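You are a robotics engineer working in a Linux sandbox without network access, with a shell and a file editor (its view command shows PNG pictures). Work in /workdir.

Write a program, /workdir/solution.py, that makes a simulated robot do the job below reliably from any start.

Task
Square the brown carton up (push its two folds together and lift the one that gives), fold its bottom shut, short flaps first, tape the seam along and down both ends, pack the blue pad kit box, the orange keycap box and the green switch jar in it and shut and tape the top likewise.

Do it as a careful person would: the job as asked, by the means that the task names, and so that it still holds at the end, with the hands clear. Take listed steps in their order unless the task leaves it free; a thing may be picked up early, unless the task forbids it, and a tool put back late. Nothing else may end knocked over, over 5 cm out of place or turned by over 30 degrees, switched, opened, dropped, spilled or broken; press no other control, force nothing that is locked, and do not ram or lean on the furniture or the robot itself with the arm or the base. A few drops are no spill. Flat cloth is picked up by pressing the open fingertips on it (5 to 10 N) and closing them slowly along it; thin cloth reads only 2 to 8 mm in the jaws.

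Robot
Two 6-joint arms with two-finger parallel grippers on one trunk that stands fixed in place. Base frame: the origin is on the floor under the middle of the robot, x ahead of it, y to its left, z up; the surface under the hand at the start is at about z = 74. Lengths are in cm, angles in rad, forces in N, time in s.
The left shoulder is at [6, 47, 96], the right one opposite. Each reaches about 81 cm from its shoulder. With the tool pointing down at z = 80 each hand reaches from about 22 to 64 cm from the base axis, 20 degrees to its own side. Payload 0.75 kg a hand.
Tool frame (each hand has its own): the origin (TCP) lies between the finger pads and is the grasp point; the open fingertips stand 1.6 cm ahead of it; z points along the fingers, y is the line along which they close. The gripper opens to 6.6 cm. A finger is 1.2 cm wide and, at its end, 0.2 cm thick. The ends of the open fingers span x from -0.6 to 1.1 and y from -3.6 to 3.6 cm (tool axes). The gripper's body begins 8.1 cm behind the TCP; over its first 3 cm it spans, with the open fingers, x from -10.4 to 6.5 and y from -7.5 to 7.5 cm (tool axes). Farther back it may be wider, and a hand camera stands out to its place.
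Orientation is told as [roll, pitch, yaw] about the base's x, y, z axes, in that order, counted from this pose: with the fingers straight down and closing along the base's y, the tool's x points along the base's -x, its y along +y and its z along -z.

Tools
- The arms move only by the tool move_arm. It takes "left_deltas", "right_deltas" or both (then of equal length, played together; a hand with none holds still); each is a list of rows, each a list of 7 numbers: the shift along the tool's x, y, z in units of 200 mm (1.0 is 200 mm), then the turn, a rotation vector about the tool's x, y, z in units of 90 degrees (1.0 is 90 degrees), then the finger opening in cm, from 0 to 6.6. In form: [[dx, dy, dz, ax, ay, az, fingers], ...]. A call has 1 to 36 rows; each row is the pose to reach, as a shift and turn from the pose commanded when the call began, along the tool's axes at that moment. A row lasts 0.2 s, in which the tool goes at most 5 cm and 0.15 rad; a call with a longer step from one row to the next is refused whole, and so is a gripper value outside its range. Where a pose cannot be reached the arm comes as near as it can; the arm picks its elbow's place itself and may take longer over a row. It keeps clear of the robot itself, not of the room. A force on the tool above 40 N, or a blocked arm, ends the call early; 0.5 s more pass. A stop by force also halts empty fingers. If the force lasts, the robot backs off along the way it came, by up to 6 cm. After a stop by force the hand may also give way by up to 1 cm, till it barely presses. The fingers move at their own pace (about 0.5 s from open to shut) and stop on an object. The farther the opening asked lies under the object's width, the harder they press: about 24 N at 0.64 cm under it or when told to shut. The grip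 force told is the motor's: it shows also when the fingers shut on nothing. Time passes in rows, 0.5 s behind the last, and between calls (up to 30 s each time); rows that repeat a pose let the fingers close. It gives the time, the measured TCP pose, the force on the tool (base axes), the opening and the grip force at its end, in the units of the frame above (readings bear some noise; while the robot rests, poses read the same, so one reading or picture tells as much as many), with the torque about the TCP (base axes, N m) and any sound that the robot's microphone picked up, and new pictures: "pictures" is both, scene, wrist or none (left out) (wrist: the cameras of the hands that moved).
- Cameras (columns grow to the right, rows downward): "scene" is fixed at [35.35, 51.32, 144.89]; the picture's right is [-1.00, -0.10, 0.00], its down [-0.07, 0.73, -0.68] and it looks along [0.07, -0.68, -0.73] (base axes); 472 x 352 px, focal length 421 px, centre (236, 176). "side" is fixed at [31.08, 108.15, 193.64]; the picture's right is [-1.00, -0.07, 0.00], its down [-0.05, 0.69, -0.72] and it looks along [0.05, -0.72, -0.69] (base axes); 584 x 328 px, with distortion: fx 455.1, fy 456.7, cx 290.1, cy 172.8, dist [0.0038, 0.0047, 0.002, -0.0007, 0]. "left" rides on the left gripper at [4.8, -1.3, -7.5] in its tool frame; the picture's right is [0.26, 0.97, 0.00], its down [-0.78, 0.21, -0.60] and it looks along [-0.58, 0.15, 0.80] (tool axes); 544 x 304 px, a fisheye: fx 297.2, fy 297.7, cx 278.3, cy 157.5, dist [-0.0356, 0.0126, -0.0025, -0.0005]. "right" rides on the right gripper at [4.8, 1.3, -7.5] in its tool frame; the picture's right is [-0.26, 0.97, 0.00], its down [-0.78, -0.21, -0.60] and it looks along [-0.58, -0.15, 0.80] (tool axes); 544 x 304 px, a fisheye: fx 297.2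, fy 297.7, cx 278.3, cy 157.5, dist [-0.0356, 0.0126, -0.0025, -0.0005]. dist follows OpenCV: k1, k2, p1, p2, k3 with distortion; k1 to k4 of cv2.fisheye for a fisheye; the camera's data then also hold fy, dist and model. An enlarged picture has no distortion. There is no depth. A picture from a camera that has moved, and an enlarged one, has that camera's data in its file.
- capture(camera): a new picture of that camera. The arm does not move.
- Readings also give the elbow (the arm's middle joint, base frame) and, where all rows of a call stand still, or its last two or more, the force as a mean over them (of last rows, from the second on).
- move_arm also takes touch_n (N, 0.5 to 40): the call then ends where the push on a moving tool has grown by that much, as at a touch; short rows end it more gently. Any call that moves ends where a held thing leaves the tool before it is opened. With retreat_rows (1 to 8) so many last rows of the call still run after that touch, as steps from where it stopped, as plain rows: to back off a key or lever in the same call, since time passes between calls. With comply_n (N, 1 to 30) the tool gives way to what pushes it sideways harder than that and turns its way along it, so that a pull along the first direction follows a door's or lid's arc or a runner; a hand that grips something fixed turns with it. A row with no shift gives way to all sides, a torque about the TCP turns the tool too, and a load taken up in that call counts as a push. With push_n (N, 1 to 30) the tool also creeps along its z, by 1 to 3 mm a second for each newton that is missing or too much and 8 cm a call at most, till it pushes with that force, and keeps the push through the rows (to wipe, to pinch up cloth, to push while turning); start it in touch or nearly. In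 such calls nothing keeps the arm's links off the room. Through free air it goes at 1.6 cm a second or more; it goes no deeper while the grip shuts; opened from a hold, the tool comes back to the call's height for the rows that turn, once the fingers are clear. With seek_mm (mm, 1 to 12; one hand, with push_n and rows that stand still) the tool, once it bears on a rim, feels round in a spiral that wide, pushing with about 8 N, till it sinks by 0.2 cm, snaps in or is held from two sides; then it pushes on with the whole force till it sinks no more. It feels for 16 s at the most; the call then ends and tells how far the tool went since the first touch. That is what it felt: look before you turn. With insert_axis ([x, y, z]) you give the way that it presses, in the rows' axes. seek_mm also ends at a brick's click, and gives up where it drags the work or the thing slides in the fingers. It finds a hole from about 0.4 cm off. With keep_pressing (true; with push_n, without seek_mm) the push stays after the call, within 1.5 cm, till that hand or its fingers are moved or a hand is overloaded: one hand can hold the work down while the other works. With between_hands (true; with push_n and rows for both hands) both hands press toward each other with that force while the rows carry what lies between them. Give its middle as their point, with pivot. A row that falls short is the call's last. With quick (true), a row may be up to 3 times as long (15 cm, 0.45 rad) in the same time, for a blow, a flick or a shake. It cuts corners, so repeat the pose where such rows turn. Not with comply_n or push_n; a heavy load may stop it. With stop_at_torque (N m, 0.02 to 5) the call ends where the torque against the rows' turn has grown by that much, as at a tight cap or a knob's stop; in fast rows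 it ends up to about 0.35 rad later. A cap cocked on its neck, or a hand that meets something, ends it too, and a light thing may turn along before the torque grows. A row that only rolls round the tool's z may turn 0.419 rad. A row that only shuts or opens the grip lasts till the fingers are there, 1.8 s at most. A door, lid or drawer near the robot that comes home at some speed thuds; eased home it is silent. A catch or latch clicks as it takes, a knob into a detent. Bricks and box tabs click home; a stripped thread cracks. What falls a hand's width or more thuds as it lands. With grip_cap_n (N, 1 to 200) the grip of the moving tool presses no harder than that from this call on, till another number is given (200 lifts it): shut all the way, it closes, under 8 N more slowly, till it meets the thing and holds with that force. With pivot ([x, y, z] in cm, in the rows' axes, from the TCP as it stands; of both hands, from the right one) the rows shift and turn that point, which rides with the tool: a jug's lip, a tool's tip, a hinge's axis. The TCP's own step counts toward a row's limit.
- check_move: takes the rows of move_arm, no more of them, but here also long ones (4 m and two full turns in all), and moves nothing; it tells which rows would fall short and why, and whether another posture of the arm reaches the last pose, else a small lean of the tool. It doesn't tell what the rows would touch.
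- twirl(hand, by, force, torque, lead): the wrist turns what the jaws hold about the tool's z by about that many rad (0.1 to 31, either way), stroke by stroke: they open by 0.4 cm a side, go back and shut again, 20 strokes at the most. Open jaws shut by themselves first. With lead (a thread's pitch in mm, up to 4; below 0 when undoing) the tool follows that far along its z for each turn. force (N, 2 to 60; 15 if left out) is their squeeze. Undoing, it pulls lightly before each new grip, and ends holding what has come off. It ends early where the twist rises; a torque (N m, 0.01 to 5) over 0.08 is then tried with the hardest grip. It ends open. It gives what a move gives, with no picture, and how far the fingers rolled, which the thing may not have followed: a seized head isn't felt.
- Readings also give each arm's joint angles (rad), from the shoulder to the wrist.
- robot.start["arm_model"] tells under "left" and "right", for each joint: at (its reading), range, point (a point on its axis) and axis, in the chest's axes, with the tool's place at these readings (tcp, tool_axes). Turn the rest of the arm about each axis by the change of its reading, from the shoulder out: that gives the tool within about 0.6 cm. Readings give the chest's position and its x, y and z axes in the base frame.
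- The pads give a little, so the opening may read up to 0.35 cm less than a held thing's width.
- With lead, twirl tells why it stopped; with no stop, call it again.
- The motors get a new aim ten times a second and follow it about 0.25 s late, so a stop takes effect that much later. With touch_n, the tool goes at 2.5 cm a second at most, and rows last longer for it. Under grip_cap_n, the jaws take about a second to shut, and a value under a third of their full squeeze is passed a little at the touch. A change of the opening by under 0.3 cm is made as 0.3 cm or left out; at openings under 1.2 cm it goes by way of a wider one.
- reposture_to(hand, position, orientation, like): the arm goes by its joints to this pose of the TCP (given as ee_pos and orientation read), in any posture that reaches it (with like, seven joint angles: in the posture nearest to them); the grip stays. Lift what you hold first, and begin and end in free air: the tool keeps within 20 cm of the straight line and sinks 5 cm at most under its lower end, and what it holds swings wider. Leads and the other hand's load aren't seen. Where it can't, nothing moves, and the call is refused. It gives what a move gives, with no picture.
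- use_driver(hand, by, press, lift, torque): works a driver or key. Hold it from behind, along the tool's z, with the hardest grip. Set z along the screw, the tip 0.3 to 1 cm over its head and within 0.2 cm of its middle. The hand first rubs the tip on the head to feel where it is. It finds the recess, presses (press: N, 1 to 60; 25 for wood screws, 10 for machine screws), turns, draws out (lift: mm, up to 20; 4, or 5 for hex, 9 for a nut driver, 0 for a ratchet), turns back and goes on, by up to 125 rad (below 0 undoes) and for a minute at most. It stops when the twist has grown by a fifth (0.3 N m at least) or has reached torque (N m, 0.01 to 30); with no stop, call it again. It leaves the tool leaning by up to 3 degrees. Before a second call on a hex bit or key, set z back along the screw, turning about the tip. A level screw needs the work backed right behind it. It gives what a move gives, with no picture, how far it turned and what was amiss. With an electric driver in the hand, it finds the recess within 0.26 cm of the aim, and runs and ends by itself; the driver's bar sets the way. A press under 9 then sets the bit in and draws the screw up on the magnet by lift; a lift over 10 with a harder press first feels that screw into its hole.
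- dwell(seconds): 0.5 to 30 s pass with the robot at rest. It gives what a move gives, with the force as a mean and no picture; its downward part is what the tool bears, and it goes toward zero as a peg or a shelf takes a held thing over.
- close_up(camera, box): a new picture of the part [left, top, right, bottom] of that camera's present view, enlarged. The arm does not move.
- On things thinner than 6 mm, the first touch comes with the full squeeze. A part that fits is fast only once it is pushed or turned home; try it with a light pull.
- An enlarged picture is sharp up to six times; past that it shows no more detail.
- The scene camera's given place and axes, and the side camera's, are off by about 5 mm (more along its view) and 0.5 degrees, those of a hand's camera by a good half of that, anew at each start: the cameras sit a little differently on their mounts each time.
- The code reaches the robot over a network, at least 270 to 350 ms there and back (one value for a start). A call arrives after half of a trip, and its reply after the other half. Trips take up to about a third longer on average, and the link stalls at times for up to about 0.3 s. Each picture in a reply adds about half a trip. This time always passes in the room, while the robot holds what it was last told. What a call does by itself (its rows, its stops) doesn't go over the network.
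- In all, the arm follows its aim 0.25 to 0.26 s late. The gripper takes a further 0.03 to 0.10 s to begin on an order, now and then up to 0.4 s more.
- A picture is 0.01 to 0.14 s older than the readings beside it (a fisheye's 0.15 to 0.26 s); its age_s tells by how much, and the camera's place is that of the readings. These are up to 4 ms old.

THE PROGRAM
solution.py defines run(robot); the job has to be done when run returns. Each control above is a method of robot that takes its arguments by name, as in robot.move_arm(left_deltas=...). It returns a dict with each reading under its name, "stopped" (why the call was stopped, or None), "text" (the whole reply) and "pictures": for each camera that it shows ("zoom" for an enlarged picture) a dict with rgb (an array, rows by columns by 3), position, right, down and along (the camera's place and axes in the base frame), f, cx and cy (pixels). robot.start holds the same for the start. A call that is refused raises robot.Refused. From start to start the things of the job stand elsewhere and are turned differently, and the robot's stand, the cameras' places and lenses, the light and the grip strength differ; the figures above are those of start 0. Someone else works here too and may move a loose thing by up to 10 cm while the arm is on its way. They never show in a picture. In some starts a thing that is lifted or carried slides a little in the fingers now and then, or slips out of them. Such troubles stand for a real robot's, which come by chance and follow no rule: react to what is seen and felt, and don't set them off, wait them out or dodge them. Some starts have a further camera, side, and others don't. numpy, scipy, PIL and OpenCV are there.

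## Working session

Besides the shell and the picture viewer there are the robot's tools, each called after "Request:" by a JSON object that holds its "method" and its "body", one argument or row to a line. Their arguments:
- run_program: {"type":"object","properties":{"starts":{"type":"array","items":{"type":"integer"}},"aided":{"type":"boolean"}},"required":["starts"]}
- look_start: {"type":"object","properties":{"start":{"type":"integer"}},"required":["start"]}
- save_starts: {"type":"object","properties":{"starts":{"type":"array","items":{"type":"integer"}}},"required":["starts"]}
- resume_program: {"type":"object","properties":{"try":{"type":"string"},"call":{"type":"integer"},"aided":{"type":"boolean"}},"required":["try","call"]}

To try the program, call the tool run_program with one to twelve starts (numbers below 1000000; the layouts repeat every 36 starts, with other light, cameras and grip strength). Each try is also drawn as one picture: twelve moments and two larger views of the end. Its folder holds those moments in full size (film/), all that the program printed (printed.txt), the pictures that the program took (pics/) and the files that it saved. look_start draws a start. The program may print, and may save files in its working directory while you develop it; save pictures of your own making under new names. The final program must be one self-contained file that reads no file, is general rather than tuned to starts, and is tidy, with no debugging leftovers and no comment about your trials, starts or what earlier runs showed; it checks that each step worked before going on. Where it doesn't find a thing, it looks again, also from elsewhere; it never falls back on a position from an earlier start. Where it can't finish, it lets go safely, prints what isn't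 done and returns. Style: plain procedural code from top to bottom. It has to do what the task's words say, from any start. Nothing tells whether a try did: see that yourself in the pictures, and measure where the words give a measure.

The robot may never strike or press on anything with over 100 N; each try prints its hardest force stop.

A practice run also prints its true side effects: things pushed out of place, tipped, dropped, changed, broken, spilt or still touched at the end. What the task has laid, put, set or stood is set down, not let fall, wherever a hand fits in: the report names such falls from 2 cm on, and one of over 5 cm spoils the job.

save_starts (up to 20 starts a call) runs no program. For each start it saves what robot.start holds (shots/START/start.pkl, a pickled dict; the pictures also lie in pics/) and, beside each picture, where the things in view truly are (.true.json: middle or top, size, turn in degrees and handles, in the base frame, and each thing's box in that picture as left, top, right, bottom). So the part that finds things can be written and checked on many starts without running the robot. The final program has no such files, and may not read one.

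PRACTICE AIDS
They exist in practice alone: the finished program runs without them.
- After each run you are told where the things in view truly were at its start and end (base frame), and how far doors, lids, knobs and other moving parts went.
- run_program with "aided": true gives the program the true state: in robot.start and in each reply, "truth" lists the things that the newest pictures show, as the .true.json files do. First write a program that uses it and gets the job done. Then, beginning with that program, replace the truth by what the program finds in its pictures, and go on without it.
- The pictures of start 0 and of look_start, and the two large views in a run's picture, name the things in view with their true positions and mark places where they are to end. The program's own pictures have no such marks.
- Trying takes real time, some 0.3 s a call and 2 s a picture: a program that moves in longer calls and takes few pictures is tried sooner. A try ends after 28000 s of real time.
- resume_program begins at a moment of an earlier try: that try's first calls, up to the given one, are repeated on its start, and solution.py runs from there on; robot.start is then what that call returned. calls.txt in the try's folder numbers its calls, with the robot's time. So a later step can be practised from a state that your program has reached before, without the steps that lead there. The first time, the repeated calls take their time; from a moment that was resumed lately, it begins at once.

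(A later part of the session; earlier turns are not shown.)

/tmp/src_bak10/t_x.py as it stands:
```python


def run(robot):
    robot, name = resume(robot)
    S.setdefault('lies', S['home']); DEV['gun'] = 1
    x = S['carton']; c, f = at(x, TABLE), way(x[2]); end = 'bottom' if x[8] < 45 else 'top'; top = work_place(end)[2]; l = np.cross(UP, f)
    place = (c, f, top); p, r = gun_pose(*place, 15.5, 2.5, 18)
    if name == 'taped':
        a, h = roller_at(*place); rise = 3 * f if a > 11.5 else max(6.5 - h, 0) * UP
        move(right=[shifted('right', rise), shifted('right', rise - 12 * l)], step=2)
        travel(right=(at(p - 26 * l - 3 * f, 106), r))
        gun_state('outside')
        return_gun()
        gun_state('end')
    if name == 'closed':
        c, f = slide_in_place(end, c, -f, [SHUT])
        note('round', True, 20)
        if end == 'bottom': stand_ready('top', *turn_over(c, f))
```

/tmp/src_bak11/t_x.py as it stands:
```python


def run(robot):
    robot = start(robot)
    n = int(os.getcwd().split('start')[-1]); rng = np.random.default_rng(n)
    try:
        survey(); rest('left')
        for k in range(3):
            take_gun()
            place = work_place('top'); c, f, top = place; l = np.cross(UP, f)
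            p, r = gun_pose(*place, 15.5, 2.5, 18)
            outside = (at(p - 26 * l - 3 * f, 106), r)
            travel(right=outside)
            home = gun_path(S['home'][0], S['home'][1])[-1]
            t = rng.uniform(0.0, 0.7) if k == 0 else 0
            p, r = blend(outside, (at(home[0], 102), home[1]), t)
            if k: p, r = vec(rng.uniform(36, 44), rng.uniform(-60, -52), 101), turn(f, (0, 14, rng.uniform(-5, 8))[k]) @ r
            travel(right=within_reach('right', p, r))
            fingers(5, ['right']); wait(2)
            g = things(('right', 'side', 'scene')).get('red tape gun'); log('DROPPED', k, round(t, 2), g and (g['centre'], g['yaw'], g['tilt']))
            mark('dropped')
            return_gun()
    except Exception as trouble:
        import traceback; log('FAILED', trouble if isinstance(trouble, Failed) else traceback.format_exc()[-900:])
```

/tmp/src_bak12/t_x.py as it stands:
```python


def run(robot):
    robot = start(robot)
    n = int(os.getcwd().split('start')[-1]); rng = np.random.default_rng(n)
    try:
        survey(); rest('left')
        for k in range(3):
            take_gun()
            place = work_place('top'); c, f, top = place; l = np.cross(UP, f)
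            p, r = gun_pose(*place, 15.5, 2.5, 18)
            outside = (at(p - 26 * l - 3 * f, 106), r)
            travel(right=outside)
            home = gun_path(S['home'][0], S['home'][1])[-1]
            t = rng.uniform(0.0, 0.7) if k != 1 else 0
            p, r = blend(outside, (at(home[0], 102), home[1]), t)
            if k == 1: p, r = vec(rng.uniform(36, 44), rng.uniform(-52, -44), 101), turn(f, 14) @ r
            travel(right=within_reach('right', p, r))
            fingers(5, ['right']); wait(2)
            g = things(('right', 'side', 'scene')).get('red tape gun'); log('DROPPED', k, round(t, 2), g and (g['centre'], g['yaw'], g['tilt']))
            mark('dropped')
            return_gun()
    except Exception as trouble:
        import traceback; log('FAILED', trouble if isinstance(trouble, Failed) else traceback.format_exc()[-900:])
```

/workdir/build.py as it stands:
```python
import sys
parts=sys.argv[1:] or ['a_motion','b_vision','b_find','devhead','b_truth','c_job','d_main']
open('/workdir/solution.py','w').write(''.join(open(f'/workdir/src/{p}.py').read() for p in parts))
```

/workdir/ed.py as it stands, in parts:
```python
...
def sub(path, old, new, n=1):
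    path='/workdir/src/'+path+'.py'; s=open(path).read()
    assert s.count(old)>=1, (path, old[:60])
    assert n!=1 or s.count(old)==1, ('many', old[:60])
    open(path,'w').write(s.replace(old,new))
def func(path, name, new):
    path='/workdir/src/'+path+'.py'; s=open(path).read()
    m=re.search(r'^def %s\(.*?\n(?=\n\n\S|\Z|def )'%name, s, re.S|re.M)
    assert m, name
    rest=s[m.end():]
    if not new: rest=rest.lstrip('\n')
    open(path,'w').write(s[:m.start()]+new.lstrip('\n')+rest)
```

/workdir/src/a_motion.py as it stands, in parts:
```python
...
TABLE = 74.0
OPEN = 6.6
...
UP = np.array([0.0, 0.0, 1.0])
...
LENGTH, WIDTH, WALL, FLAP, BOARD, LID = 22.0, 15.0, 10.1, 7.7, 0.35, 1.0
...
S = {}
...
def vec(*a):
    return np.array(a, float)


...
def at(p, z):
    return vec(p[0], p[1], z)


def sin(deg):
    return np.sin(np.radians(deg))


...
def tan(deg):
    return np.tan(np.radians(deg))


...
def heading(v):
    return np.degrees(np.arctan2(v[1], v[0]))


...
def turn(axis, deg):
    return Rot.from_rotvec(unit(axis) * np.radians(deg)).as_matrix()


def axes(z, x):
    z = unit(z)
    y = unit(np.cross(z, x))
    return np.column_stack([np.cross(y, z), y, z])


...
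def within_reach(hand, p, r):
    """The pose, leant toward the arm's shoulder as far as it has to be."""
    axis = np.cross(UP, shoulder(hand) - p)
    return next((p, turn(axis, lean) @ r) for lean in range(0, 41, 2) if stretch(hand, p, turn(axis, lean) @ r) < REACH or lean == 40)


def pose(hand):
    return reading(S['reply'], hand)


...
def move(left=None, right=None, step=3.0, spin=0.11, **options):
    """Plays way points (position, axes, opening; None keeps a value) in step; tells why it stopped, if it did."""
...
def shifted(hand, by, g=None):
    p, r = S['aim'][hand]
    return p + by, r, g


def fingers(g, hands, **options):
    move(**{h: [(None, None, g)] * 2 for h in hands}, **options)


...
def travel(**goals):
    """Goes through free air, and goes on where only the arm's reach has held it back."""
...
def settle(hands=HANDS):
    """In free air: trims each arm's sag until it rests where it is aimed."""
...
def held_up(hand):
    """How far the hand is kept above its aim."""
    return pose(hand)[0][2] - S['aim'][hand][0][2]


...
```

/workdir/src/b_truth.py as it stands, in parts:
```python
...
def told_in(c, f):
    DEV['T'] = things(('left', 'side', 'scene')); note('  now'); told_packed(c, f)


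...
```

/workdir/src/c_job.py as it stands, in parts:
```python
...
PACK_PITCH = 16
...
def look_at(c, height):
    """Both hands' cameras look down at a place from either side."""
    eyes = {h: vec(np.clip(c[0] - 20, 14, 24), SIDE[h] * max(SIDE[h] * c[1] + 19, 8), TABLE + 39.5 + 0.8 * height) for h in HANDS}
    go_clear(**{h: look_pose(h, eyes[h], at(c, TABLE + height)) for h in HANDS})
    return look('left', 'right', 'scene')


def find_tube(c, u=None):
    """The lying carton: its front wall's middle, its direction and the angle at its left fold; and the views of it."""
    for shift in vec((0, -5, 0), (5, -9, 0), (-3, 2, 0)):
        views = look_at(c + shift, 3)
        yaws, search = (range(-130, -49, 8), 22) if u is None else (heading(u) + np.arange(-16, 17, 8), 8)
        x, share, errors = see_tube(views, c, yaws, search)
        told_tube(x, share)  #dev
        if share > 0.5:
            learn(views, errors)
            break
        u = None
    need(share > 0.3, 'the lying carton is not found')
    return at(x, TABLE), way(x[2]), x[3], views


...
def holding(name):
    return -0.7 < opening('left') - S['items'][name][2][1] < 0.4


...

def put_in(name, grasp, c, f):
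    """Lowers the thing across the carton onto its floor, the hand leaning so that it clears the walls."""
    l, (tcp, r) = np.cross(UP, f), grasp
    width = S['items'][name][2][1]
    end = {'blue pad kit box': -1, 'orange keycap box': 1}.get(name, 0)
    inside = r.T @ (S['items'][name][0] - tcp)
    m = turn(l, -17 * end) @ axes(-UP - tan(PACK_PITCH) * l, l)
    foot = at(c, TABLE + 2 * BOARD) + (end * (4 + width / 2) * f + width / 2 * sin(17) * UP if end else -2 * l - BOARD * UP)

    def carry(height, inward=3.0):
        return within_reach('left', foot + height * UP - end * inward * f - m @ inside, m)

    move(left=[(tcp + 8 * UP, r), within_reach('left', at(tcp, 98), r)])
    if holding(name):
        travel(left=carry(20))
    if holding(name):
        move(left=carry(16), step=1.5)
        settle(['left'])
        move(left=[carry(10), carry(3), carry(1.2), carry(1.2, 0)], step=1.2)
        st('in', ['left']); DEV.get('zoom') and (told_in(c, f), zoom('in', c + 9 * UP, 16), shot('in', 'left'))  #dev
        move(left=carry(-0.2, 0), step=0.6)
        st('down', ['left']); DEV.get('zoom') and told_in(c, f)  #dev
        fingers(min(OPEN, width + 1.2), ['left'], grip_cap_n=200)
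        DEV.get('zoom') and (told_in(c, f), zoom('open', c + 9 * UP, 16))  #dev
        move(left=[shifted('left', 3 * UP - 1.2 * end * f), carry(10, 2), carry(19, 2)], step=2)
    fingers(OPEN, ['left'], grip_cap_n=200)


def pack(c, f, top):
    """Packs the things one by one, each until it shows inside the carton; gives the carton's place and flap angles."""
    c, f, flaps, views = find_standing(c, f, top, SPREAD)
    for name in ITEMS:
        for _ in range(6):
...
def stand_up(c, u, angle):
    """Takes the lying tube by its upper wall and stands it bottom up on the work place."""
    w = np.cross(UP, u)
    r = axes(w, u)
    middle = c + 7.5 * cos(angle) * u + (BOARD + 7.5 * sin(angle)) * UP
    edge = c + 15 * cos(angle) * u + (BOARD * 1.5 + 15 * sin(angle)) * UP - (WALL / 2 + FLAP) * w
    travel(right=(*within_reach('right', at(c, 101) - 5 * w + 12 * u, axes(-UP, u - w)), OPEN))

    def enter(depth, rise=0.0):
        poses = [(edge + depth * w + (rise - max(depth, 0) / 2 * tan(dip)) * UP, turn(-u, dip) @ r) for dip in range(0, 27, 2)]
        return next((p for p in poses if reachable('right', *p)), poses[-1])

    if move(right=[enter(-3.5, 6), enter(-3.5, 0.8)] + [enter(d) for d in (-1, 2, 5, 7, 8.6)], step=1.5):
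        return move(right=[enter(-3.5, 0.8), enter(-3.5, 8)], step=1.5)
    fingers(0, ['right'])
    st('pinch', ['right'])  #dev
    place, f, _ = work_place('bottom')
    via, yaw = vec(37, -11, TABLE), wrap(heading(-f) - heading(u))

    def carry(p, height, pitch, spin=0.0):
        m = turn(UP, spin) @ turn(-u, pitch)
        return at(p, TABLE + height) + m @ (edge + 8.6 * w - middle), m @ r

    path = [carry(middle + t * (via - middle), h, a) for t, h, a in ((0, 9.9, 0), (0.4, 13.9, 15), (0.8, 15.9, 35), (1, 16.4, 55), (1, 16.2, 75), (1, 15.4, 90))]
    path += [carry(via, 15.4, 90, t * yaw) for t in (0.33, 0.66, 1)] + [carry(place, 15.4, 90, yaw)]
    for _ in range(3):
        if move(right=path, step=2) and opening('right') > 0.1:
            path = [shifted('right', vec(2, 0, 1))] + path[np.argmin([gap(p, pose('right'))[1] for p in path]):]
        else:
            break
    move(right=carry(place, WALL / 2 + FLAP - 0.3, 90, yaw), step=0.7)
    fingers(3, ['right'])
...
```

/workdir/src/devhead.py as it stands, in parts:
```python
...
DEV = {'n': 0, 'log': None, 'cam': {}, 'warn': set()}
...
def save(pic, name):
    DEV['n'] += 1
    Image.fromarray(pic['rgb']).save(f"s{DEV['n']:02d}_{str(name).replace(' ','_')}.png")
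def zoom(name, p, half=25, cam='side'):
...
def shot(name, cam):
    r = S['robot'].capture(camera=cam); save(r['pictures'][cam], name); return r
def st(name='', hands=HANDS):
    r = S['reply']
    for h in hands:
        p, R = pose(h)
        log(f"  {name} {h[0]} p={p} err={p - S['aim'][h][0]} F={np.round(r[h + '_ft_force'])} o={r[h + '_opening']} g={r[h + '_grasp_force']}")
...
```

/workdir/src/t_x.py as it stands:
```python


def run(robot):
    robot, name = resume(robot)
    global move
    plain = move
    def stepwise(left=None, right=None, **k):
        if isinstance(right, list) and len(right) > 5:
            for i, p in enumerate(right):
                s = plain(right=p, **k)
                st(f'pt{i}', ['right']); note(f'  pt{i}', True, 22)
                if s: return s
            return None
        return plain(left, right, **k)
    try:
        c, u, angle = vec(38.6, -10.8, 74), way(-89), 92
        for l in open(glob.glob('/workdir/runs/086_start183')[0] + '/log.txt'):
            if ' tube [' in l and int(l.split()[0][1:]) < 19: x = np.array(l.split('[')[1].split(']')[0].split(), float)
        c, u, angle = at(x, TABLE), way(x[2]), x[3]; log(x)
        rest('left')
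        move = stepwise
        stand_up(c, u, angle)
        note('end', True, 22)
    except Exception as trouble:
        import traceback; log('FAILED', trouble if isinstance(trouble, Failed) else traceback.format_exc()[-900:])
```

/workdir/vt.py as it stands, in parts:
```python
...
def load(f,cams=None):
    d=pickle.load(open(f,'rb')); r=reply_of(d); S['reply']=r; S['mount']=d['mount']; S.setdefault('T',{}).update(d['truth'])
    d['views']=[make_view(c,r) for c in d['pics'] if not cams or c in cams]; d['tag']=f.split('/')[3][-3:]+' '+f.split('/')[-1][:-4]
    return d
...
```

View /tmp/sheet.png

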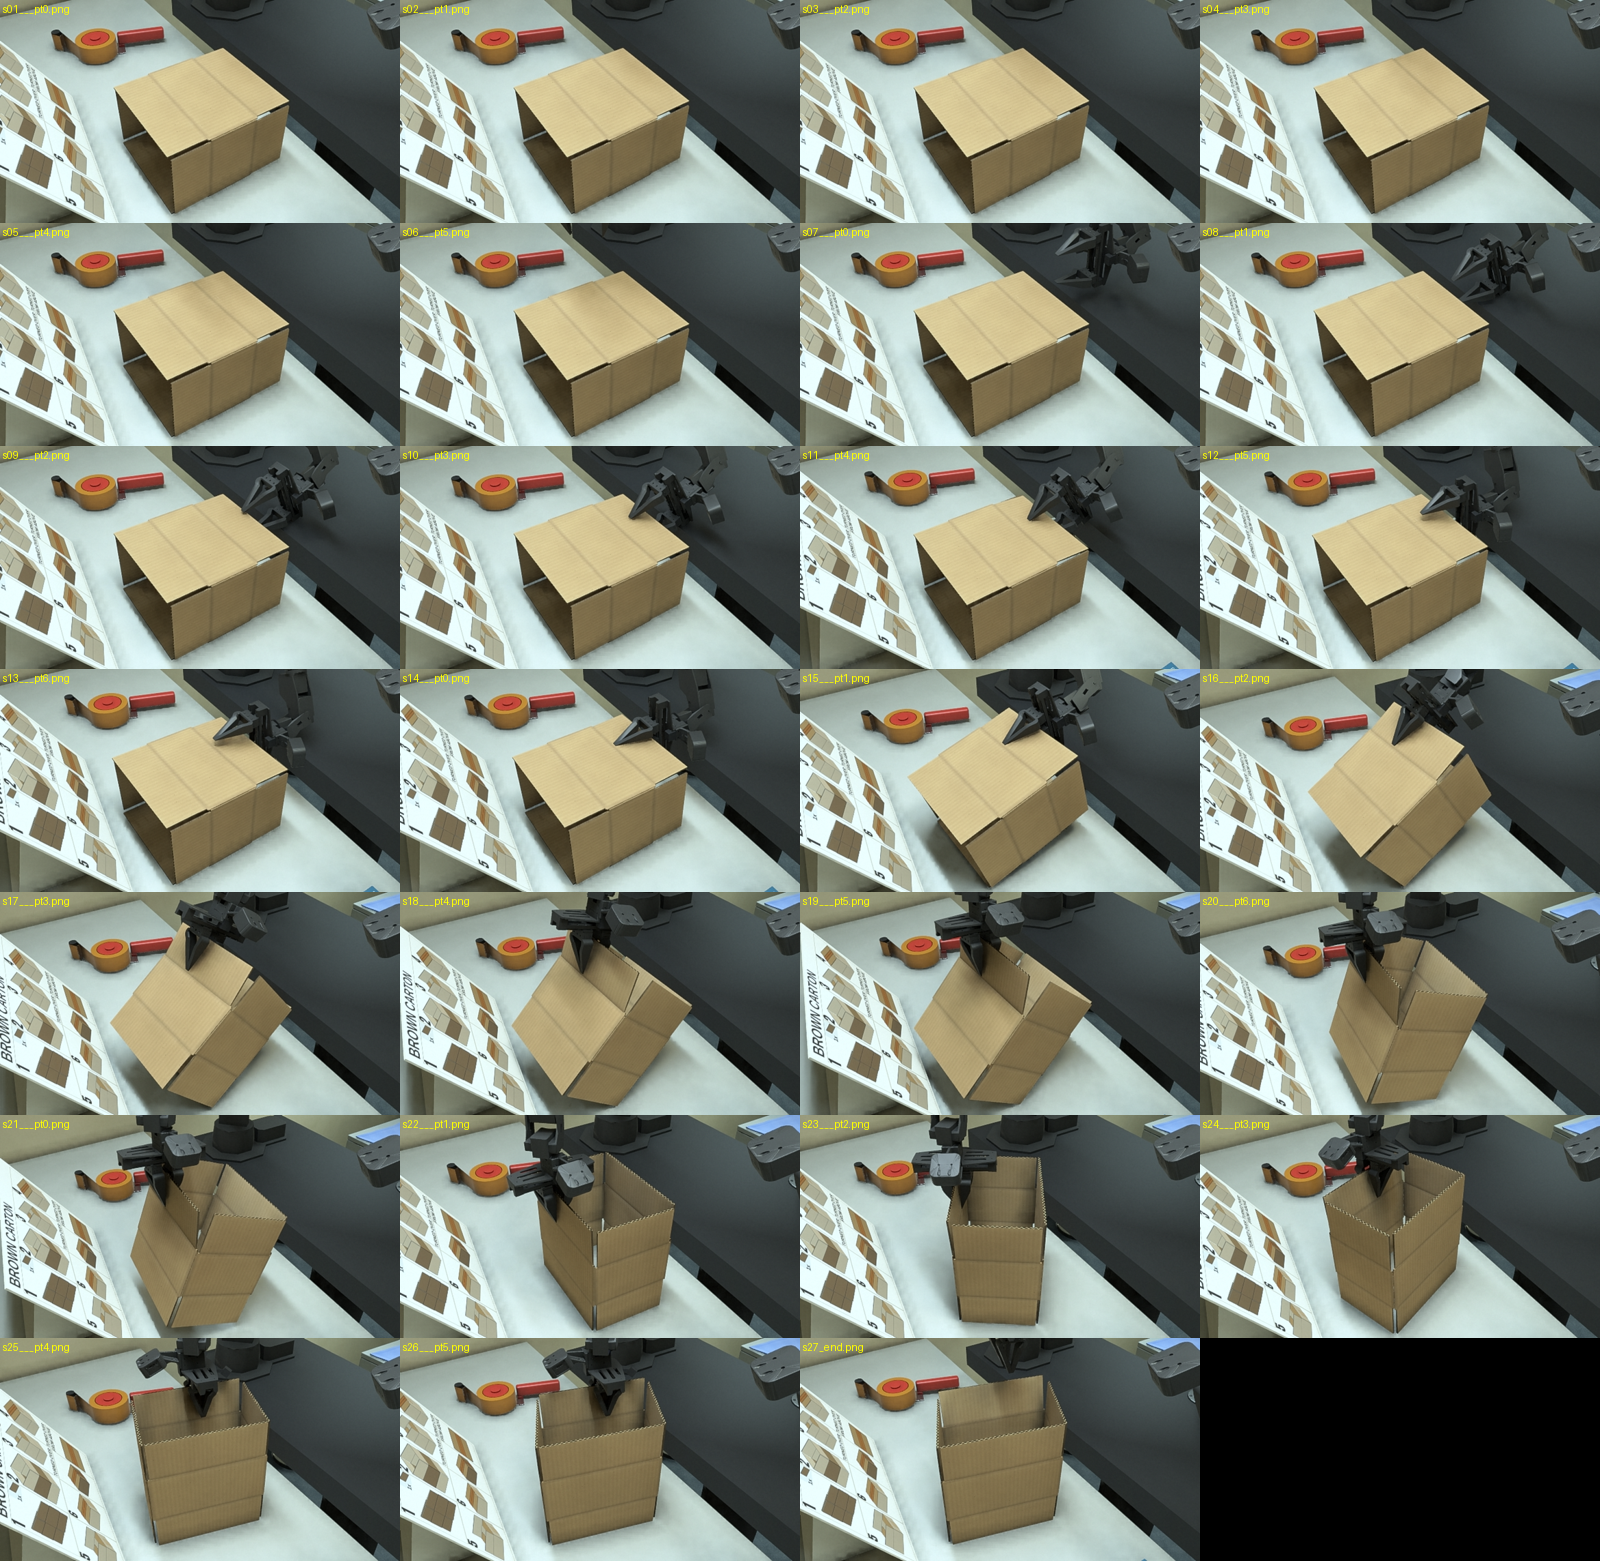

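```bash
cd /workdir; cat ed.py; cat > /tmp/e1.py <<'EOF'
from ed import *
sub('c_job','''        poses = [(edge + depth * w + (rise - max(depth, 0) / 2 * tan(dip)) * UP, turn(-u, dip) @ r) for dip in range(0, 27, 2)]
''','''        poses = [(edge + depth * w + (rise - (depth - 3) / 2 * tan(dip)) * UP, turn(-u, dip) @ r) for dip in range(0, 27, 2)]
''')
sub('c_job','''    if move(right=[enter(-3.5, 6), enter(-3.5, 0.8)] + [enter(d) for d in (-1, 2, 5, 7, 8.6)], step=1.5):
        return move(right=[enter(-3.5, 0.8), enter(-3.5, 8)], step=1.5)
    fingers(0, ['right'])
''','''    if move(right=[enter(-3.5, 6)] + [enter(d, 0.6) for d in (-3.5, -1, 2, 3.5, 5, 7, 9, 10.6)], step=1.5):
        return move(right=[enter(-3.5, 0.6), enter(-3.5, 8)], step=1.5)
    fingers(0, ['right'])
''')
sub('c_job','''carry(middle + t * (via - middle), h, a) for t, h, a in ((0, 9.9, 0),''','''carry(middle + 2 * w + t * (via - middle - 2 * w), h, a) for t, h, a in ((0, 9.9, 0),''')
sub('c_job','''"""Takes the lying tube by its upper wall and stands it bottom up on the work place."""''','''"""Goes astride the lying tube's upper wall until the palm pushes it along, takes it and stands it bottom up on the work place."""''')
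EOF
PYTHONPATH=. python3 /tmp/e1.py; sed -i "s/note(f'  pt{i}', True, 22)/note(f'  pt{i}')/" src/t_x.py; python3 build.py a_motion b_vision b_find devhead b_truth c_job t_x; grep -n -B3 -A12 "down l" runs/086_start186/log.txt | cut -c1-260 | tail -45
```

```text
import re
def sub(path, old, new, n=1):
    path='/workdir/src/'+path+'.py'; s=open(path).read()
    assert s.count(old)>=1, (path, old[:60])
    assert n!=1 or s.count(old)==1, ('many', old[:60])
    open(path,'w').write(s.replace(old,new))
def func(path, name, new):
    path='/workdir/src/'+path+'.py'; s=open(path).read()
    m=re.search(r'^def %s\(.*?\n(?=\n\n\S|\Z|def )'%name, s, re.S|re.M)
    assert m, name
    rest=s[m.end():]
    if not new: rest=rest.lstrip('\n')
    open(path,'w').write(s[:m.start()]+new.lstrip('\n')+rest)
203-== flipped call 841 t=1301
204-spread: t=1326 c=[36.4 -3.1 79.2] az=168 w=[-0. -0.  1.] baB=90 baT=-66 frB=90 frT=-67 leB=90 leW=88 riB=90 
205-== spread call 858 t=1331
206-  #54 standing [ 35.8  -2.8 -11.8  92.3   1.4   1.  -34.  -33.6] share 0.66
207-       err [-0.3  0.1 -0.3  4.2  1.4  1.  -0.1  0.4] w [-0. -0.  1.]
208-  #55 blue  (array([39.1, 31.7]), 135, 5.4) err [ 0.1 -0.2] 0
--
210-  #57 blue  (array([39.5, 32.1]), 136, 5.4) err [0.5 0.2] 1
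211-  took blue l p=[40.7 31.1 78.6] err=[ 0.3 -0.1 -0. ] F=[ 4. -1. -8.] o=5.33 g=11.1
212-  in l p=[30.3 -2.7 78.9] err=[ 0.4  0.2 -0.8] F=[  9. -12.  -6.] o=5.33 g=11.3
213:  down l p=[30.3 -2.9 78.8] err=[ 0.4 -0.   0.5] F=[1. 2. 7.] o=5.33 g=11.0
214-  #58 standing [ 34.   -2.7 -11.6  92.2   0.4   1.1 -33.8 -33.5] share 0.68
215-       err [-0.2  0.1 -0.1  4.1  0.4  1.1  0.1  0.5] w [-0. -0.  1.]
216-   left ['blue', 'oran', 'gree'] {'blue': (array([-4.6,  0.8,  2.6]), 3), 'oran': (array([11.4, 29.4,  1.3]), -32), 'gree': (array([21.4, 26.6,  2.2]), 12)}
217-     inside blue [27.1 41.  30.3]
218-== packed call 911 t=1397
219-  #59 orang (array([51. , 23.6]), 46, 4.8) err [-0.1 -0.2] 0
220-  #60 orang (array([50.5, 24.5]), 47, 4.8) err [-0.6  0.7] 1
221-  #61 orang (array([50.9, 24.6]), 48, 4.8) err [-0.2  0.8] 2
222-  took oran l p=[51.7 25.4 77.3] err=[-0.  -0.1 -0.6] F=[ 5. -3. -5.] o=4.72 g=10.9
223-  in l p=[39.4 -5.  78.9] err=[0.  0.1 0. ] F=[-8. 11.  2.] o=4.72 g=10.6
224:  down l p=[39.5 -5.1 77.8] err=[ 0.1 -0.   0.4] F=[-5.  7.  3.] o=4.72 g=10.5
225-  #62 standing [ 33.9  -2.7 -11.7  92.3  -0.1   1.  -33.7 -33.4] share 0.70
226-       err [-0.3  0.1 -0.2  4.2 -0.1  1.   0.2  0.6] w [-0. -0.  1.]
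227-   left ['oran', 'gree'] {'blue': (array([-4.6,  0.8,  2.6]), 3), 'oran': (array([ 5.9, -0.3,  2. ]), -1), 'gree': (array([21.4, 26.6,  2.2]), 12)}
228-     inside oran [34.  33.2 24. ]
229-== packed call 953 t=1462
230-  #63 green (array([59.8, 19.3]), 0, 5.0) err [-0.5  0.3] 0
231-  #64 green (array([60.5, 19.5]), 0, 5.0) err [0.2 0.5] 0
232-  #65 green (array([60.5, 19.5]), 0, 5.0) err [0.2 0.5] 0
233-  took gree l p=[60.3 19.3 78.8] err=[-0.3 -0.1 -1. ] F=[10. -4. -5.] o=4.86 g=10.9
234-  in l p=[34.6 -5.2 82.3] err=[ 1.1 -0.4  2.4] F=[ 2.  0. 11.] o=4.86 g=11.5
235:  down l p=[35.  -5.4 81.5] err=[ 1.5 -0.6  3. ] F=[ 3. -1. 16.] o=5.15 g=12.1
236-  TEXT 988 heard: thud
237-  #66 standing [ 33.8  -2.8 -11.9  92.3  -0.9   0.8 -34.5 -33.2] share 0.74
238-       err [-0.4  0.  -0.4  4.2 -0.9  0.8 -0.6  0.8] w [-0. -0.  1.]
239-   left ['gree'] {'blue': (array([-4.5,  0.9,  2.6]), 3), 'oran': (array([ 6.4, -0.1,  2. ]), 1), 'gree': (array([ 0.9, -2.1,  2.6]), -46)}
240-     inside gree [16.6 17.8 11.9]
241-== packed call 997 t=1522
242-  #67 standing [ 33.4  -2.8  -8.9  92.   73.6  78.7 -33.6 -33. ] share 0.78
243-       err [-0.7  0.1 -0.2  3.9 -2.6 -1.1  0.3  1. ] w [-0. -0.  1.]
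244-== shorts call 1031 t=1570
245-  #68 standing [ 33.4  -2.9  -9.   92.   79.9  79.1 -33.7 -32.6] share 0.78
246-       err [-0.7  0.  -0.3  3.9 -0.2 -1.2  0.2  1.3] w [-0. -0.  1.]
247-== shorts call 1053 t=1602
```

Request:
{"method": "resume_program", "body": {
  "try": "086_start183",
  "call": 291,
  "aided": true
}}

```text
start 183: the program ran to its end; ended at 533 s after 85 calls; force stops 0; side effects: none; picture: runs/088_start183/film.png
truly, at the start (base frame, cm): brown carton middle [36.3, -21.1, 74.2], turned -78.0 degrees; blue pad kit box middle [26.2, 10.4, 75.9], turned -55.0 degrees; brown carton inside top [32.0, -22.1, 81.8], turned -78.0 degrees; orange keycap box middle [39.9, 3.9, 75.3], turned 55.0 degrees; green switch jar middle [50.4, 4.8, 76.2], turned -115.0 degrees; brown carton left wall middle [35.6, -17.7, 74.8], turned to 2.0 degrees (shut 90.0, open 0.0); brown carton left bottom flap middle [27.3, -19.5, 74.8], turned to 0.0 degrees (shut 90.0, open 0.0); brown carton left top flap middle [43.9, -15.9, 74.8], turned to 0.0 degrees (shut 90.0, open 0.0); brown carton front bottom flap middle [27.6, -23.0, 74.2], turned to 0.0 degrees (shut 90.0, open 0.0); brown carton front top flap middle [45.0, -19.3, 74.2], turned to 0.0 degrees (shut 90.0, open 0.0); brown carton back wall middle [39.5, -35.8, 75.1], turned to 178.0 degrees (shut 90.0, open 0.0); brown carton back bottom flap middle [30.8, -37.7, 75.1], turned to 0.0 degrees (shut 90.0, open 0.0); brown carton back top flap middle [48.2, -33.9, 75.1], turned to 0.0 degrees (shut 90.0, open 0.0); brown carton right wall middle [40.2, -39.2, 74.4], turned to 2.0 degrees (shut 90.0, open 0.0); brown carton right bottom flap middle [31.9, -41.0, 74.4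], turned to -0.0 degrees (shut 90.0, open 0.0); green plug middle [38.4, 33.5, 74.5], turned -90.0 degrees
truly, at the end (base frame, cm): brown carton middle [40.2, 1.5, 86.6], turned 164.0 degrees; blue pad kit box middle [32.1, 25.5, 75.9], turned 1.0 degrees; brown carton inside top [38.1, -5.9, 91.1], turned 164.0 degrees; orange keycap box middle [51.2, 19.3, 75.3], turned 135.0 degrees; green switch jar middle [59.0, 26.3, 76.3], turned 35.0 degrees; brown carton back bottom flap middle [35.1, -13.1, 95.5], turned to -1.5 degrees (shut 90.0, open 0.0); brown carton right bottom flap middle [26.9, -2.6, 95.1], turned to -0.0 degrees (shut 90.0, open 0.0); brown carton back wall middle [35.1, -13.0, 86.6], turned to 93.6 degrees (shut 90.0, open 0.0); brown carton front bottom flap middle [40.2, 1.5, 95.5], turned to 0.0 degrees (shut 90.0, open 0.0); brown carton left bottom flap middle [48.4, -8.8, 95.1], turned to 0.4 degrees (shut 90.0, open 0.0); brown carton right wall middle [26.9, -2.7, 86.6], turned to 86.4 degrees (shut 90.0, open 0.0); brown carton left wall middle [48.4, -8.8, 86.6], turned to 86.4 degrees (shut 90.0, open 0.0); brown carton back top flap middle [35.1, -13.0, 77.8], turned to -0.5 degrees (shut 90.0, open 0.0); brown carton right top flap middle [26.9, -2.6, 78.2], turned to -0.0 degrees (shut 90.0, open 0.0); brown carton left top flap middle [48.4, -8.8, 78.2], turned to 0.0 degrees (shut 90.0, open 0.0); brown carton front top flap middle [40.2, 1.4, 77.8], turned to 1.4 degrees (shut 90.0, open 0.0)
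truly, parts that move: brown carton left wall turns from 90 (shut) to 0 (open) degrees: 2 at the start, 2 to 92.4 on the way, 86.4 at the end; brown carton left bottom flap turns from 90 (shut) to 0 (open) degrees: 0 at the start, 0 to 0.4 on the way, 0.4 at the end; brown carton left top flap turns from 90 (shut) to 0 (open) degrees: 0 at the start, 0 to 0 on the way, 0 at the end; brown carton front bottom flap turns from 90 (shut) to 0 (open) degrees: 0 at the start, 0 to 0 on the way, 0 at the end; brown carton front top flap turns from 90 (shut) to 0 (open) degrees: 0 at the start, 0 to 5.2 on the way, 1.4 at the end; brown carton back wall turns from 90 (shut) to 0 (open) degrees: 178 at the start, 87.6 to 178 on the way, 93.6 at the end; brown carton back bottom flap turns from 90 (shut) to 0 (open) degrees: 0 at the start, -3.5 to 0.2 on the way, -1.5 at the end; brown carton back top flap turns from 90 (shut) to 0 (open) degrees: 0 at the start, -5.8 to 0 on the way, -0.5 at the end
```

```bash
cd /workdir; tail -n +15 runs/088_start183/log.txt | cut -c1-150; for r in runs/086_*; do echo $r $(grep -A3 "took gree" $r/log.txt | grep -E " in l| down l" | sed 's/.*err=//; s/F=.*//' | tr '\n' ' ') $(grep "left \['gree'\]" $r/log.txt | sed 's/array//g; s/left .*{//' | tail -1); done
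```

```text
  pt0 r p=[ 22.5 -10.7  95.2] err=[ 0.1 -0.2 -0.4] F=[ 0. -7.  3.] o=6.57 g=0.1
  pt0: t=475 c=[38.5 -9.3 81.9] az=-89 w=[ 1.  0. -0.] leW=92 
  pt1 r p=[ 22.4 -10.6  90.7] err=[ 0.  -0.1 -0.2] F=[ 0. -4.  3.] o=6.57 g=0.1
  pt1: t=478 c=[38.5 -9.3 81.9] az=-89 w=[ 1.  0. -0.] leW=92 
  pt2 r p=[ 24.9 -10.7  90.2] err=[ 0.  -0.2 -0.5] F=[-1.  7. -6.] o=6.57 g=0.1
  pt2: t=480 c=[38.5 -9.3 81.9] az=-89 w=[ 1.  0. -0.] leW=92 
  pt3 r p=[ 27.8 -10.6  89.8] err=[-0.  -0.2 -0.5] F=[-1. -2. -5.] o=6.57 g=0.1
  pt3: t=483 c=[38.5 -9.3 81.9] az=-89 w=[ 1.  0. -0.] leW=92 
  pt4 r p=[ 29.4 -10.5  89.8] err=[ 0.  -0.1 -0.2] F=[-1. -5.  3.] o=6.57 g=0.0
  pt4: t=485 c=[38.5 -9.3 81.9] az=-89 w=[ 1.  0. -0.] leW=92 
  pt5 r p=[ 30.8 -10.4  89.6] err=[-0.  -0.1 -0.3] F=[-2. -6.  3.] o=6.57 g=0.1
  pt5: t=488 c=[38.5 -9.3 81.9] az=-89 w=[ 1.  0. -0.] leW=92 
  pt6 r p=[ 32.9 -10.4  89.8] err=[ 0.  -0.1 -0.3] F=[-2. -6.  4.] o=6.57 g=0.0
  pt6: t=490 c=[38.5 -9.3 81.9] az=-89 w=[ 1.  0. -0.] leW=92 
  pt7 r p=[ 34.9 -10.4  89.9] err=[ 0.  -0.1 -0.3] F=[-3. -6.  3.] o=6.57 g=0.0
  pt7: t=493 c=[39.9 -9.2 81.9] az=-89 w=[ 1.  0. -0.] leW=92 
  pt8 r p=[ 36.4 -10.4  89.9] err=[-0.  -0.1 -0.2] F=[-3. -6.  4.] o=6.57 g=0.1
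  pt8: t=495 c=[41.5 -9.3 81.9] az=-89 w=[ 1.  0. -0.] leW=91 
  pinch r p=[36.5 -9.9 90.7] err=[0.1 0.4 0.6] F=[-2. -1.  8.] o=0.28 g=32.9
  pt0 r p=[ 36.6 -10.4  91. ] err=[ 0.1 -0.2 -0.6] F=[ 2.  5. -6.] o=0.28 g=32.5
  pt0: t=499 c=[41.4 -9.3 82. ] az=-89 w=[ 1.  0. -0.] leW=90 
  pt1 r p=[ 37.1 -10.5  95.5] err=[-0.  -0.1 -0.9] F=[-1. -1. -7.] o=0.25 g=32.8
  pt1: t=501 c=[39.1 -8.7 85.5] az=-88 w=[ 0.9  0.  -0.3] leW=90 
  pt2 r p=[ 38.8 -10.9  97.9] err=[ 0.1 -0.3 -0.7] F=[-1. -1. -5.] o=0.25 g=33.3
  pt2: t=504 c=[37.5 -8.3 87.9] az=-88 w=[ 0.8  0.  -0.6] frT=3 leW=89 
  pt3 r p=[ 41.1 -11.   98. ] err=[ 0.2 -0.3 -0.2] F=[-5. -8.  0.] o=0.25 g=33.2
  pt3: t=507 c=[37.  -8.  89.1] az=-87 w=[ 0.6  0.1 -0.8] frT=5 leW=89 
  pt4 r p=[ 43.4 -11.   95.7] err=[ 0.1 -0.4 -0.5] F=[-8. -9. -2.] o=0.25 g=32.8
  pt4: t=510 c=[36.7 -7.5 88.8] az=-89 w=[ 0.2  0.1 -1. ] frT=4 leW=86 
  pt5 r p=[ 44.7 -10.9  92.9] err=[ 0.  -0.4 -0.6] F=[-10.  -9.  -3.] o=0.25 g=32.2
  pt5: t=512 c=[36.6 -7.4 87.8] az=-90 w=[-0.   0.1 -1. ] leW=86 
  pt6 r p=[ 43.5 -15.2  92.5] err=[-0.  -0.2 -1.1] F=[11. 10. -1.] o=0.25 g=32.5
  pt6: t=516 c=[38.4 -7.8 87.5] az=-125 w=[ 0.   0.1 -1. ] leW=86 
  pt7 r p=[ 40.  -18.2  92.7] err=[-0.1 -0.2 -0.9] F=[10.  8. -2.] o=0.25 g=32.9
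  pt7: t=519 c=[39.5 -9.4 87.7] az=-160 w=[ 0.  0. -1.] leW=86 
  pt8 r p=[ 35.3 -18.7  92.9] err=[-0.1 -0.2 -0.7] F=[ 8.  7. -2.] o=0.25 g=32.3
  pt8: t=522 c=[ 39.6 -11.3  87.8] az=164 w=[ 0.  0. -1.] leW=86 
  pt9 r p=[ 33.2 -13.7  93.1] err=[-0.2 -0.2 -0.4] F=[-6. -8. -2.] o=0.25 g=32.7
  pt9: t=525 c=[37.4 -6.2 88. ] az=164 w=[-0.  0. -1.] leW=86 
end: t=531 c=[37.6 -5.7 86.6] az=164 w=[-0. -0. -1.] leW=86 
runs/086_start176 [-0.1 0. -0.2] [-0.1 -0.1 -0.1] 'blue': (([-6.9, 0.2, 2.6]), -1), 'oran': (([6.3, 0.3, 2. ]), 1), 'gree': (([-0.1, -1.4, 2.6]), -59)}
runs/086_start180 [-0.1 -0.2 0.9] [-0.1 -0.3 0.8] 'blue': (([-6.2, 0.7, 2.6]), 0), 'oran': (([6.1, 0.7, 2. ]), 2), 'gree': (([ 0. , -1.7, 2.6]), -22)}
runs/086_start181 [-0.1 -0.2 0.4] [ 0.6 -0.3 1.5] 'blue': (([-5.1, -0.2, 2.6]), -1), 'oran': (([ 5.7, -0.2, 2. ]), -1), 'gree': (([ 0.8, -2.4, 2.6]), -48)}
runs/086_start182 [0.2 0. 0.9] [0.2 0.1 0.9] 'blue': (([-6.2, -0.2, 2.6]), 0), 'oran': (([ 6.3, -0.1, 2. ]), 1), 'gree': (([ 0.3, -1.6, 2.6]), -58)}
runs/086_start183
runs/086_start184 [0.1 0. 0.1] [ 0.1 -0.1 0.5] 'blue': (([-6.5, -0.4, 2.6]), -1), 'oran': (([ 5.4, -1.2, 2. ]), -7), 'gree': (([ 0.2, -2. , 2.6]), -39)}
runs/086_start185 [ 0.2 -0.2 0.9] [ 0.2 -0.2 0.9] 'blue': (([-6.3, 0.4, 2.6]), 0), 'oran': (([5.9, 0.6, 2. ]), -2), 'gree': (([ 0.4, -1.4, 2.6]), -20)}
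runs/086_start186 [ 1.1 -0.4 2.4] [ 1.5 -0.6 3. ] 'blue': (([-4.5, 0.9, 2.6]), 3), 'oran': (([ 6.4, -0.1, 2. ]), 1), 'gree': (([ 0.9, -2.1, 2.6]), -46)}
runs/086_start187 [ 0.2 -0.4 1.3] [ 0.2 -0.5 1.3] 'blue': (([-5.9, -0.3, 2.6]), 1), 'oran': (([ 6. , -0.6, 2. ]), -2), 'gree': (([ 0.5, -2.4, 2.6]), -35)}
runs/086_start188 [ 0.4 0.2 -0.1] [1. 0.1 0.9] 'blue': (([-5.1, 1.3, 2.6]), 0), 'oran': (([5.9, 1.3, 2. ]), 5), 'gree': (([ 1.2, -0.7, 2.8]), 49)}
runs/086_start189 [-0.1 -0.1 0.1] [-0.1 -0.1 0.4] 'blue': (([-6.6, -0.2, 2.6]), 4), 'oran': (([ 5.9, -0.6, 2. ]), 2), 'gree': (([ 0.2, -1.9, 2.6]), -51)}
runs/086_start190 [0.1 0.2 0.2] [0.1 0.2 0.3] 'blue': (([-6.3, 0.3, 2.6]), 1), 'oran': (([6.4, 0.4, 2. ]), -1), 'gree': (([ 0.3, -1.4, 2.6]), 17)}
```

```bash
cd /workdir; cat > /tmp/e2.py <<'EOF'
from ed import *
sub('c_job','((0, 9.9, 0), (0.4, 13.9, 15), (0.8, 15.9, 35), (1, 16.4, 55), (1, 16.2, 75), (1, 15.4, 90))','((0, 9.9, 0), (0.4, 14.4, 15), (0.8, 17, 35), (1, 17.8, 55), (1, 17.4, 75), (1, 15.7, 90))')
sub('c_job','''        yaws, search = (range(-130, -49, 8), 22) if u is None else (heading(u) + np.arange(-16, 17, 8), 8)
''','''        yaws, search = (np.arange(-widest, widest + 1, 8) - 90, 22) if u is None else (heading(u) + np.arange(-16, 17, 8), 8)
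''')
sub('c_job','''    for shift in vec((0, -5, 0), (5, -9, 0), (-3, 2, 0)):
        views = look_at(c + shift, 3)
''','''    for shift, widest in zip(vec((0, -5, 0), (5, -9, 0), (-3, 2, 0)), (40, 88, 88)):
        views = look_at(c + shift, 3)
''')
func('c_job','put_in','''
def put_in(name, grasp, c, f):
    """Lowers the thing across the carton onto its floor, the hand leaning so that it clears the walls; a little aside if it is held up."""
    l, (tcp, r) = np.cross(UP, f), grasp
    width = S['items'][name][2][1]
    end = {'blue pad kit box': -1, 'orange keycap box': 1}.get(name, 0)
    inside = r.T @ (S['items'][name][0] - tcp)
    m = turn(l, -17 * end) @ axes(-UP - tan(PACK_PITCH) * l, l)
    foot = at(c, TABLE + 2 * BOARD) + (end * (4 + width / 2) * f + width / 2 * sin(17) * UP if end else 0.3 * f - 2 * l - BOARD * UP)

    def carry(height, inward=3.0):
        return within_reach('left', foot + height * UP - end * inward * f - m @ inside, m)

    move(left=[(tcp + 8 * UP, r), within_reach('left', at(tcp, 98), r)])
    if holding(name):
        travel(left=carry(20))
    if holding(name):
        move(left=carry(16), step=1.5)
        settle(['left'])
        for by in (0, 1, -2, 2.8, -1.8):
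            foot = foot + by * (0.8 * l if end else 1.2 * f)
            blocked = any(move(left=carry(*s), step=1.2) or held_up('left') > 1.7 for s in ((12,), (7,), (3,), (1.2,), (1.2, 0)))
            st('in', ['left']); DEV.get('zoom') and (told_in(c, f), zoom('in', c + 9 * UP, 16), shot('in', 'left'))  #dev
            if not blocked or not holding(name):
                break
        move(left=pose('left') if blocked else carry(-0.2, 0), step=0.6)
        st('down', ['left']); DEV.get('zoom') and told_in(c, f)  #dev
        fingers(min(OPEN, width + 1.2), ['left'], grip_cap_n=200)
        DEV.get('zoom') and (told_in(c, f), zoom('open', c + 9 * UP, 16))  #dev
        move(left=[shifted('left', 3 * UP - 1.2 * end * f), carry(10, 2), carry(19, 2)], step=2)
    fingers(OPEN, ['left'], grip_cap_n=200)
''')
EOF
PYTHONPATH=. python3 /tmp/e2.py; grep -h " in l p=" runs/08[0-6]_*/log.txt runs/07[5-9]_*/log.txt | sed 's/.*err=\[//; s/\].*//' | awk '{print $3}' | sort -n | tail -12 | tr '\n' ' '; echo; for n in 185 188 176; do echo == $n; grep -B2 -A2 "STOPPED" runs/086_start$n/log.txt | grep -v TEXT | cut -c1-150; done
```

```text
0.8 0.8 0.8 0.8 0.9 0.9 0.9 1. 1.1 1.1 1.3 2.4 
== 185
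aside blue [27.7 11.5] [35.4 25. ]
  STOPPED 49 stopped in row 3 (left hand): the held thing left the tool; the commanded pose is now the measured one
  #6 blue  (array([28.5, 12. ]), 64, 5.4) err [ 0.7 -0.3] 0
  #7 orang (array([39.3,  2.8]), 96, 4.8) err [ 0.1 -0.9] 1
--
  #70 gun (array([ 47.7, -53.3]), -24, 0) err [-0.1  1.4] -2 tilt 0
  #71 gun (array([ 48. , -54.4]), -24, 0) err [0.2 0.3] -2 tilt 0
  STOPPED 1076 stopped in row 3 (right hand): the force on the tool passed its limit at 41 N (the readings are from after the
  gun up r p=[ 44.8 -54.   79.9] err=[-0.  0.  0.] F=[-2. -1. -0.] o=4.98 g=0.1
  #72 gun (array([ 49.8, -55.3]), -22, 0) err [ 0.7 -0.1] -1 tilt 0
--
  #88 gun (array([ 46.9, -53.6]), -21, 0) err [-0.1  1.3] -2 tilt 0
  #89 gun (array([ 46.7, -54.4]), -22, 0) err [-0.3  0.5] -3 tilt 0
  STOPPED 1347 stopped in row 3 (right hand): the force on the tool passed its limit at 42 N (the readings are from after the
  gun up r p=[ 43.6 -54.4  79.7] err=[0. 0. 0.] F=[-1.  1.  2.] o=4.96 g=0.5
  #90 gun (array([ 48.8, -55.5]), -18, 0) err [ 0.7 -0.1] 0 tilt 0
--
  #92 gun (array([ 47.8, -55. ]), -21, 0) err [-0.3  0.4] -3 tilt 0
  STOPPED 1372 stopped in row 9 (right hand): the held thing left the tool; the commanded pose is now the measured one
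  gun up r p=[ 44.3 -55.3  86.9] err=[-0.  0. -0.] F=[-1.  0. -1.] o=4.98 g=0.0
  #93 gun (array([ 47.3, -55.8]), -23, 0) err [ 1.  -0.2] 0 tilt 0
  #94 gun (array([ 46.2, -54.2]), -26, 0) err [-0.1  1.4] -3 tilt 0
  #95 gun (array([ 46. , -55.1]), -26, 0) err [-0.3  0.5] -3 tilt 0
  STOPPED 1395 stopped in row 3 (right hand): the force on the tool passed its limit at 43 N (the readings are from after the
  gun up r p=[ 43.  -54.6  79.8] err=[0. 0. 0.] F=[-2.  1.  3.] o=4.98 g=0.0
  #96 gun (array([ 48.2, -55.8]), -23, 0) err [1.  0.2] 0 tilt 0
  #97 gun (array([ 47.2, -54.6]), -25, 0) err [-0.   1.4] -2 tilt 0
  #98 gun (array([ 47.4, -55.7]), -26, 0) err [0.2 0.3] -3 tilt 0
  STOPPED 1418 stopped in row 3 (right hand): the force on the tool passed its limit at 45 N (the readings are from after the
  gun up r p=[ 44.  -55.1  79.9] err=[0. 0. 0.] F=[-2.  1.  1.] o=4.96 g=0.0
  #99 gun (array([ 48.9, -56.5]), -23, 0) err [ 0.7 -0. ] -1 tilt 0
  #100 gun (array([ 48.2, -55.3]), -25, 0) err [-0.   1.2] -3 tilt 0
  #101 gun (array([ 47.6, -55.9]), -25, 0) err [-0.6  0.6] -3 tilt 0
  STOPPED 1441 stopped in row 3 (right hand): the force on the tool passed its limit at 43 N (the readings are from after the
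  gun up r p=[ 44.7 -55.6  79.8] err=[-0.  0.  0.] F=[1. 0. 1.] o=4.96 g=0.0
  #102 gun (array([ 50. , -57.2]), -22, 0) err [ 0.8 -0.2] 0 tilt 0
== 188
lift [-0.5, 0.06] 1.3 0
hover [np.float64(0.12), np.float64(0.07)] span 40.51
  STOPPED 181 stopped in row 3 (right hand): the force on the tool passed its limit at 40 N (the readings are from after the
given 0.24
  35 l p=[35.   4.5 75. ] err=[ 0.4 -0.   0.4] F=[ 5. -6.  0.] o=0.0 g=23.5
== 176
== tube call 157 t=226
lift [-0.41, -0.41] 1.55 0
  STOPPED 181 stopped in row 1 (right hand): the force on the tool passed its limit at 40 N (the readings are from after the
hover [np.float64(0.03), np.float64(0.11)] span 39.73
given 1.32
--
== tube call 222 t=335
lift [-0.42, -0.39] 1.05 0
  STOPPED 245 stopped in row 2 (right hand): the force on the tool passed its limit at 40 N (the readings are from after the
hover [np.float64(0.09), np.float64(0.08)] span 40.11
given 1.45
```

```bash
cd /workdir; ls runs/086_start185/data | sed -n '68,72p;86,104p' | tr '\n' ' '; cat > /tmp/v.py <<'EOF'
import pickle,glob,sys,numpy as np
from PIL import Image, ImageDraw
np.set_printoptions(precision=2,suppress=True)
ims=[]
for k in sys.argv[2:]:
    d=pickle.load(open(glob.glob(f'/workdir/runs/{sys.argv[1]}/data/{k}_*')[0],'rb'))
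    m=Image.fromarray(d['pics']['right']['rgb']); ImageDraw.Draw(m).text((3,3),k,fill=(255,0,0)); ims.append(m)
    g=d['truth'].get('red tape gun'); p,r=d['pose']['right']
    print(k,p,'tool z',r[:,2],'x',r[:,0],g and (g['centre'],g['yaw'],g['handles']),d['S']['error']['right'])
W,H=ims[0].size; S=Image.new('RGB',(W*3,H*(-(-len(ims)//3))))
for i,m in enumerate(ims): S.paste(m,(i%3*W,i//3*H))
S.save('/tmp/sheet.png')
EOF
python3 /tmp/v.py 086_start185 71 74 92 95 98 104; sed -n '/#102 gun/,/gun up/p' runs/086_start185/log.txt
```

```text
55_find_item.pkl 56_take_item.pkl 57_take_item.pkl 58_find_standing.pkl 59_find_item.pkl 73_grip_gun.pkl 74_grip_gun.pkl 75_sight_side.pkl 76_sight_side.pkl 77_sight_front.pkl 78_sight_front.pkl 79_sight_front.pkl 80_find_gun.pkl 81_find_standing.pkl 82_untaped.pkl 83_find_standing.pkl 84_find_standing.pkl 85_find_standing.pkl 86_find_standing.pkl 87_find_gun.pkl 88_grip_gun.pkl 89_grip_gun.pkl 90_find_gun.pkl 91_grip_gun.pkl 71 [ 43.6  -53.41  80.8 ] tool z [-0.01 -0.03 -1.  ] x [ 0.93 -0.36  0.  ] ([47.8, -54.7, 76.9], -22.0, [[38.4, -52.8, 76.9]]) [ 4.41 -0.52 -2.28  0.    0.   -0.  ]
74 [ 44.59 -54.02  80.85] tool z [-0.02 -0.03 -1.  ] x [ 0.93 -0.36 -0.  ] ([49.1, -55.2, 76.9], -21.0, [[39.7, -53.4, 76.9]]) [ 4.41 -0.52 -2.28  0.    0.   -0.  ]
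92 [ 43.68 -54.35  80.98] tool z [-0.02 -0.07 -1.  ] x [ 0.95 -0.31  0.  ] ([48.1, -55.4, 76.9], -18.0, [[38.6, -54.2, 76.9]]) [ 4.47 -0.13 -2.36  0.    0.   -0.  ]
95 [ 42.2  -54.07  80.94] tool z [-0.01 -0.03 -1.  ] x [ 0.92 -0.39  0.  ] ([46.3, -55.6, 76.9], -23.0, [[37.0, -53.4, 76.9]]) [ 4.47 -0.13 -2.36  0.    0.   -0.  ]
98 [ 43.1  -54.5   80.96] tool z [-0.01 -0.03 -1.  ] x [ 0.92 -0.38  0.  ] ([47.2, -56.0, 76.9], -23.0, [[37.9, -54.0, 76.9]]) [ 4.47 -0.13 -2.36  0.    0.   -0.  ]
104 [ 45.01 -55.66  80.8 ] tool z [-0.03 -0.07 -1.  ] x [ 0.93 -0.38  0.  ] ([49.2, -57.0, 76.9], -22.0, [[39.9, -55.1, 76.9]]) [ 4.47 -0.13 -2.36  0.    0.   -0.  ]
  #102 gun (array([ 50. , -57.2]), -22, 0) err [ 0.8 -0.2] 0 tilt 0
  #103 gun (array([ 49.2, -55.7]), -24, 0) err [-0.   1.3] -2 tilt 0
  #104 gun (array([ 49.4, -56.7]), -25, 0) err [0.2 0.3] -3 tilt 0
  gun up r p=[ 45.5 -56.8  86.2] err=[-0.  -0.1 -0.8] F=[ 4. -2. -8.] o=2.16 g=28.9
```

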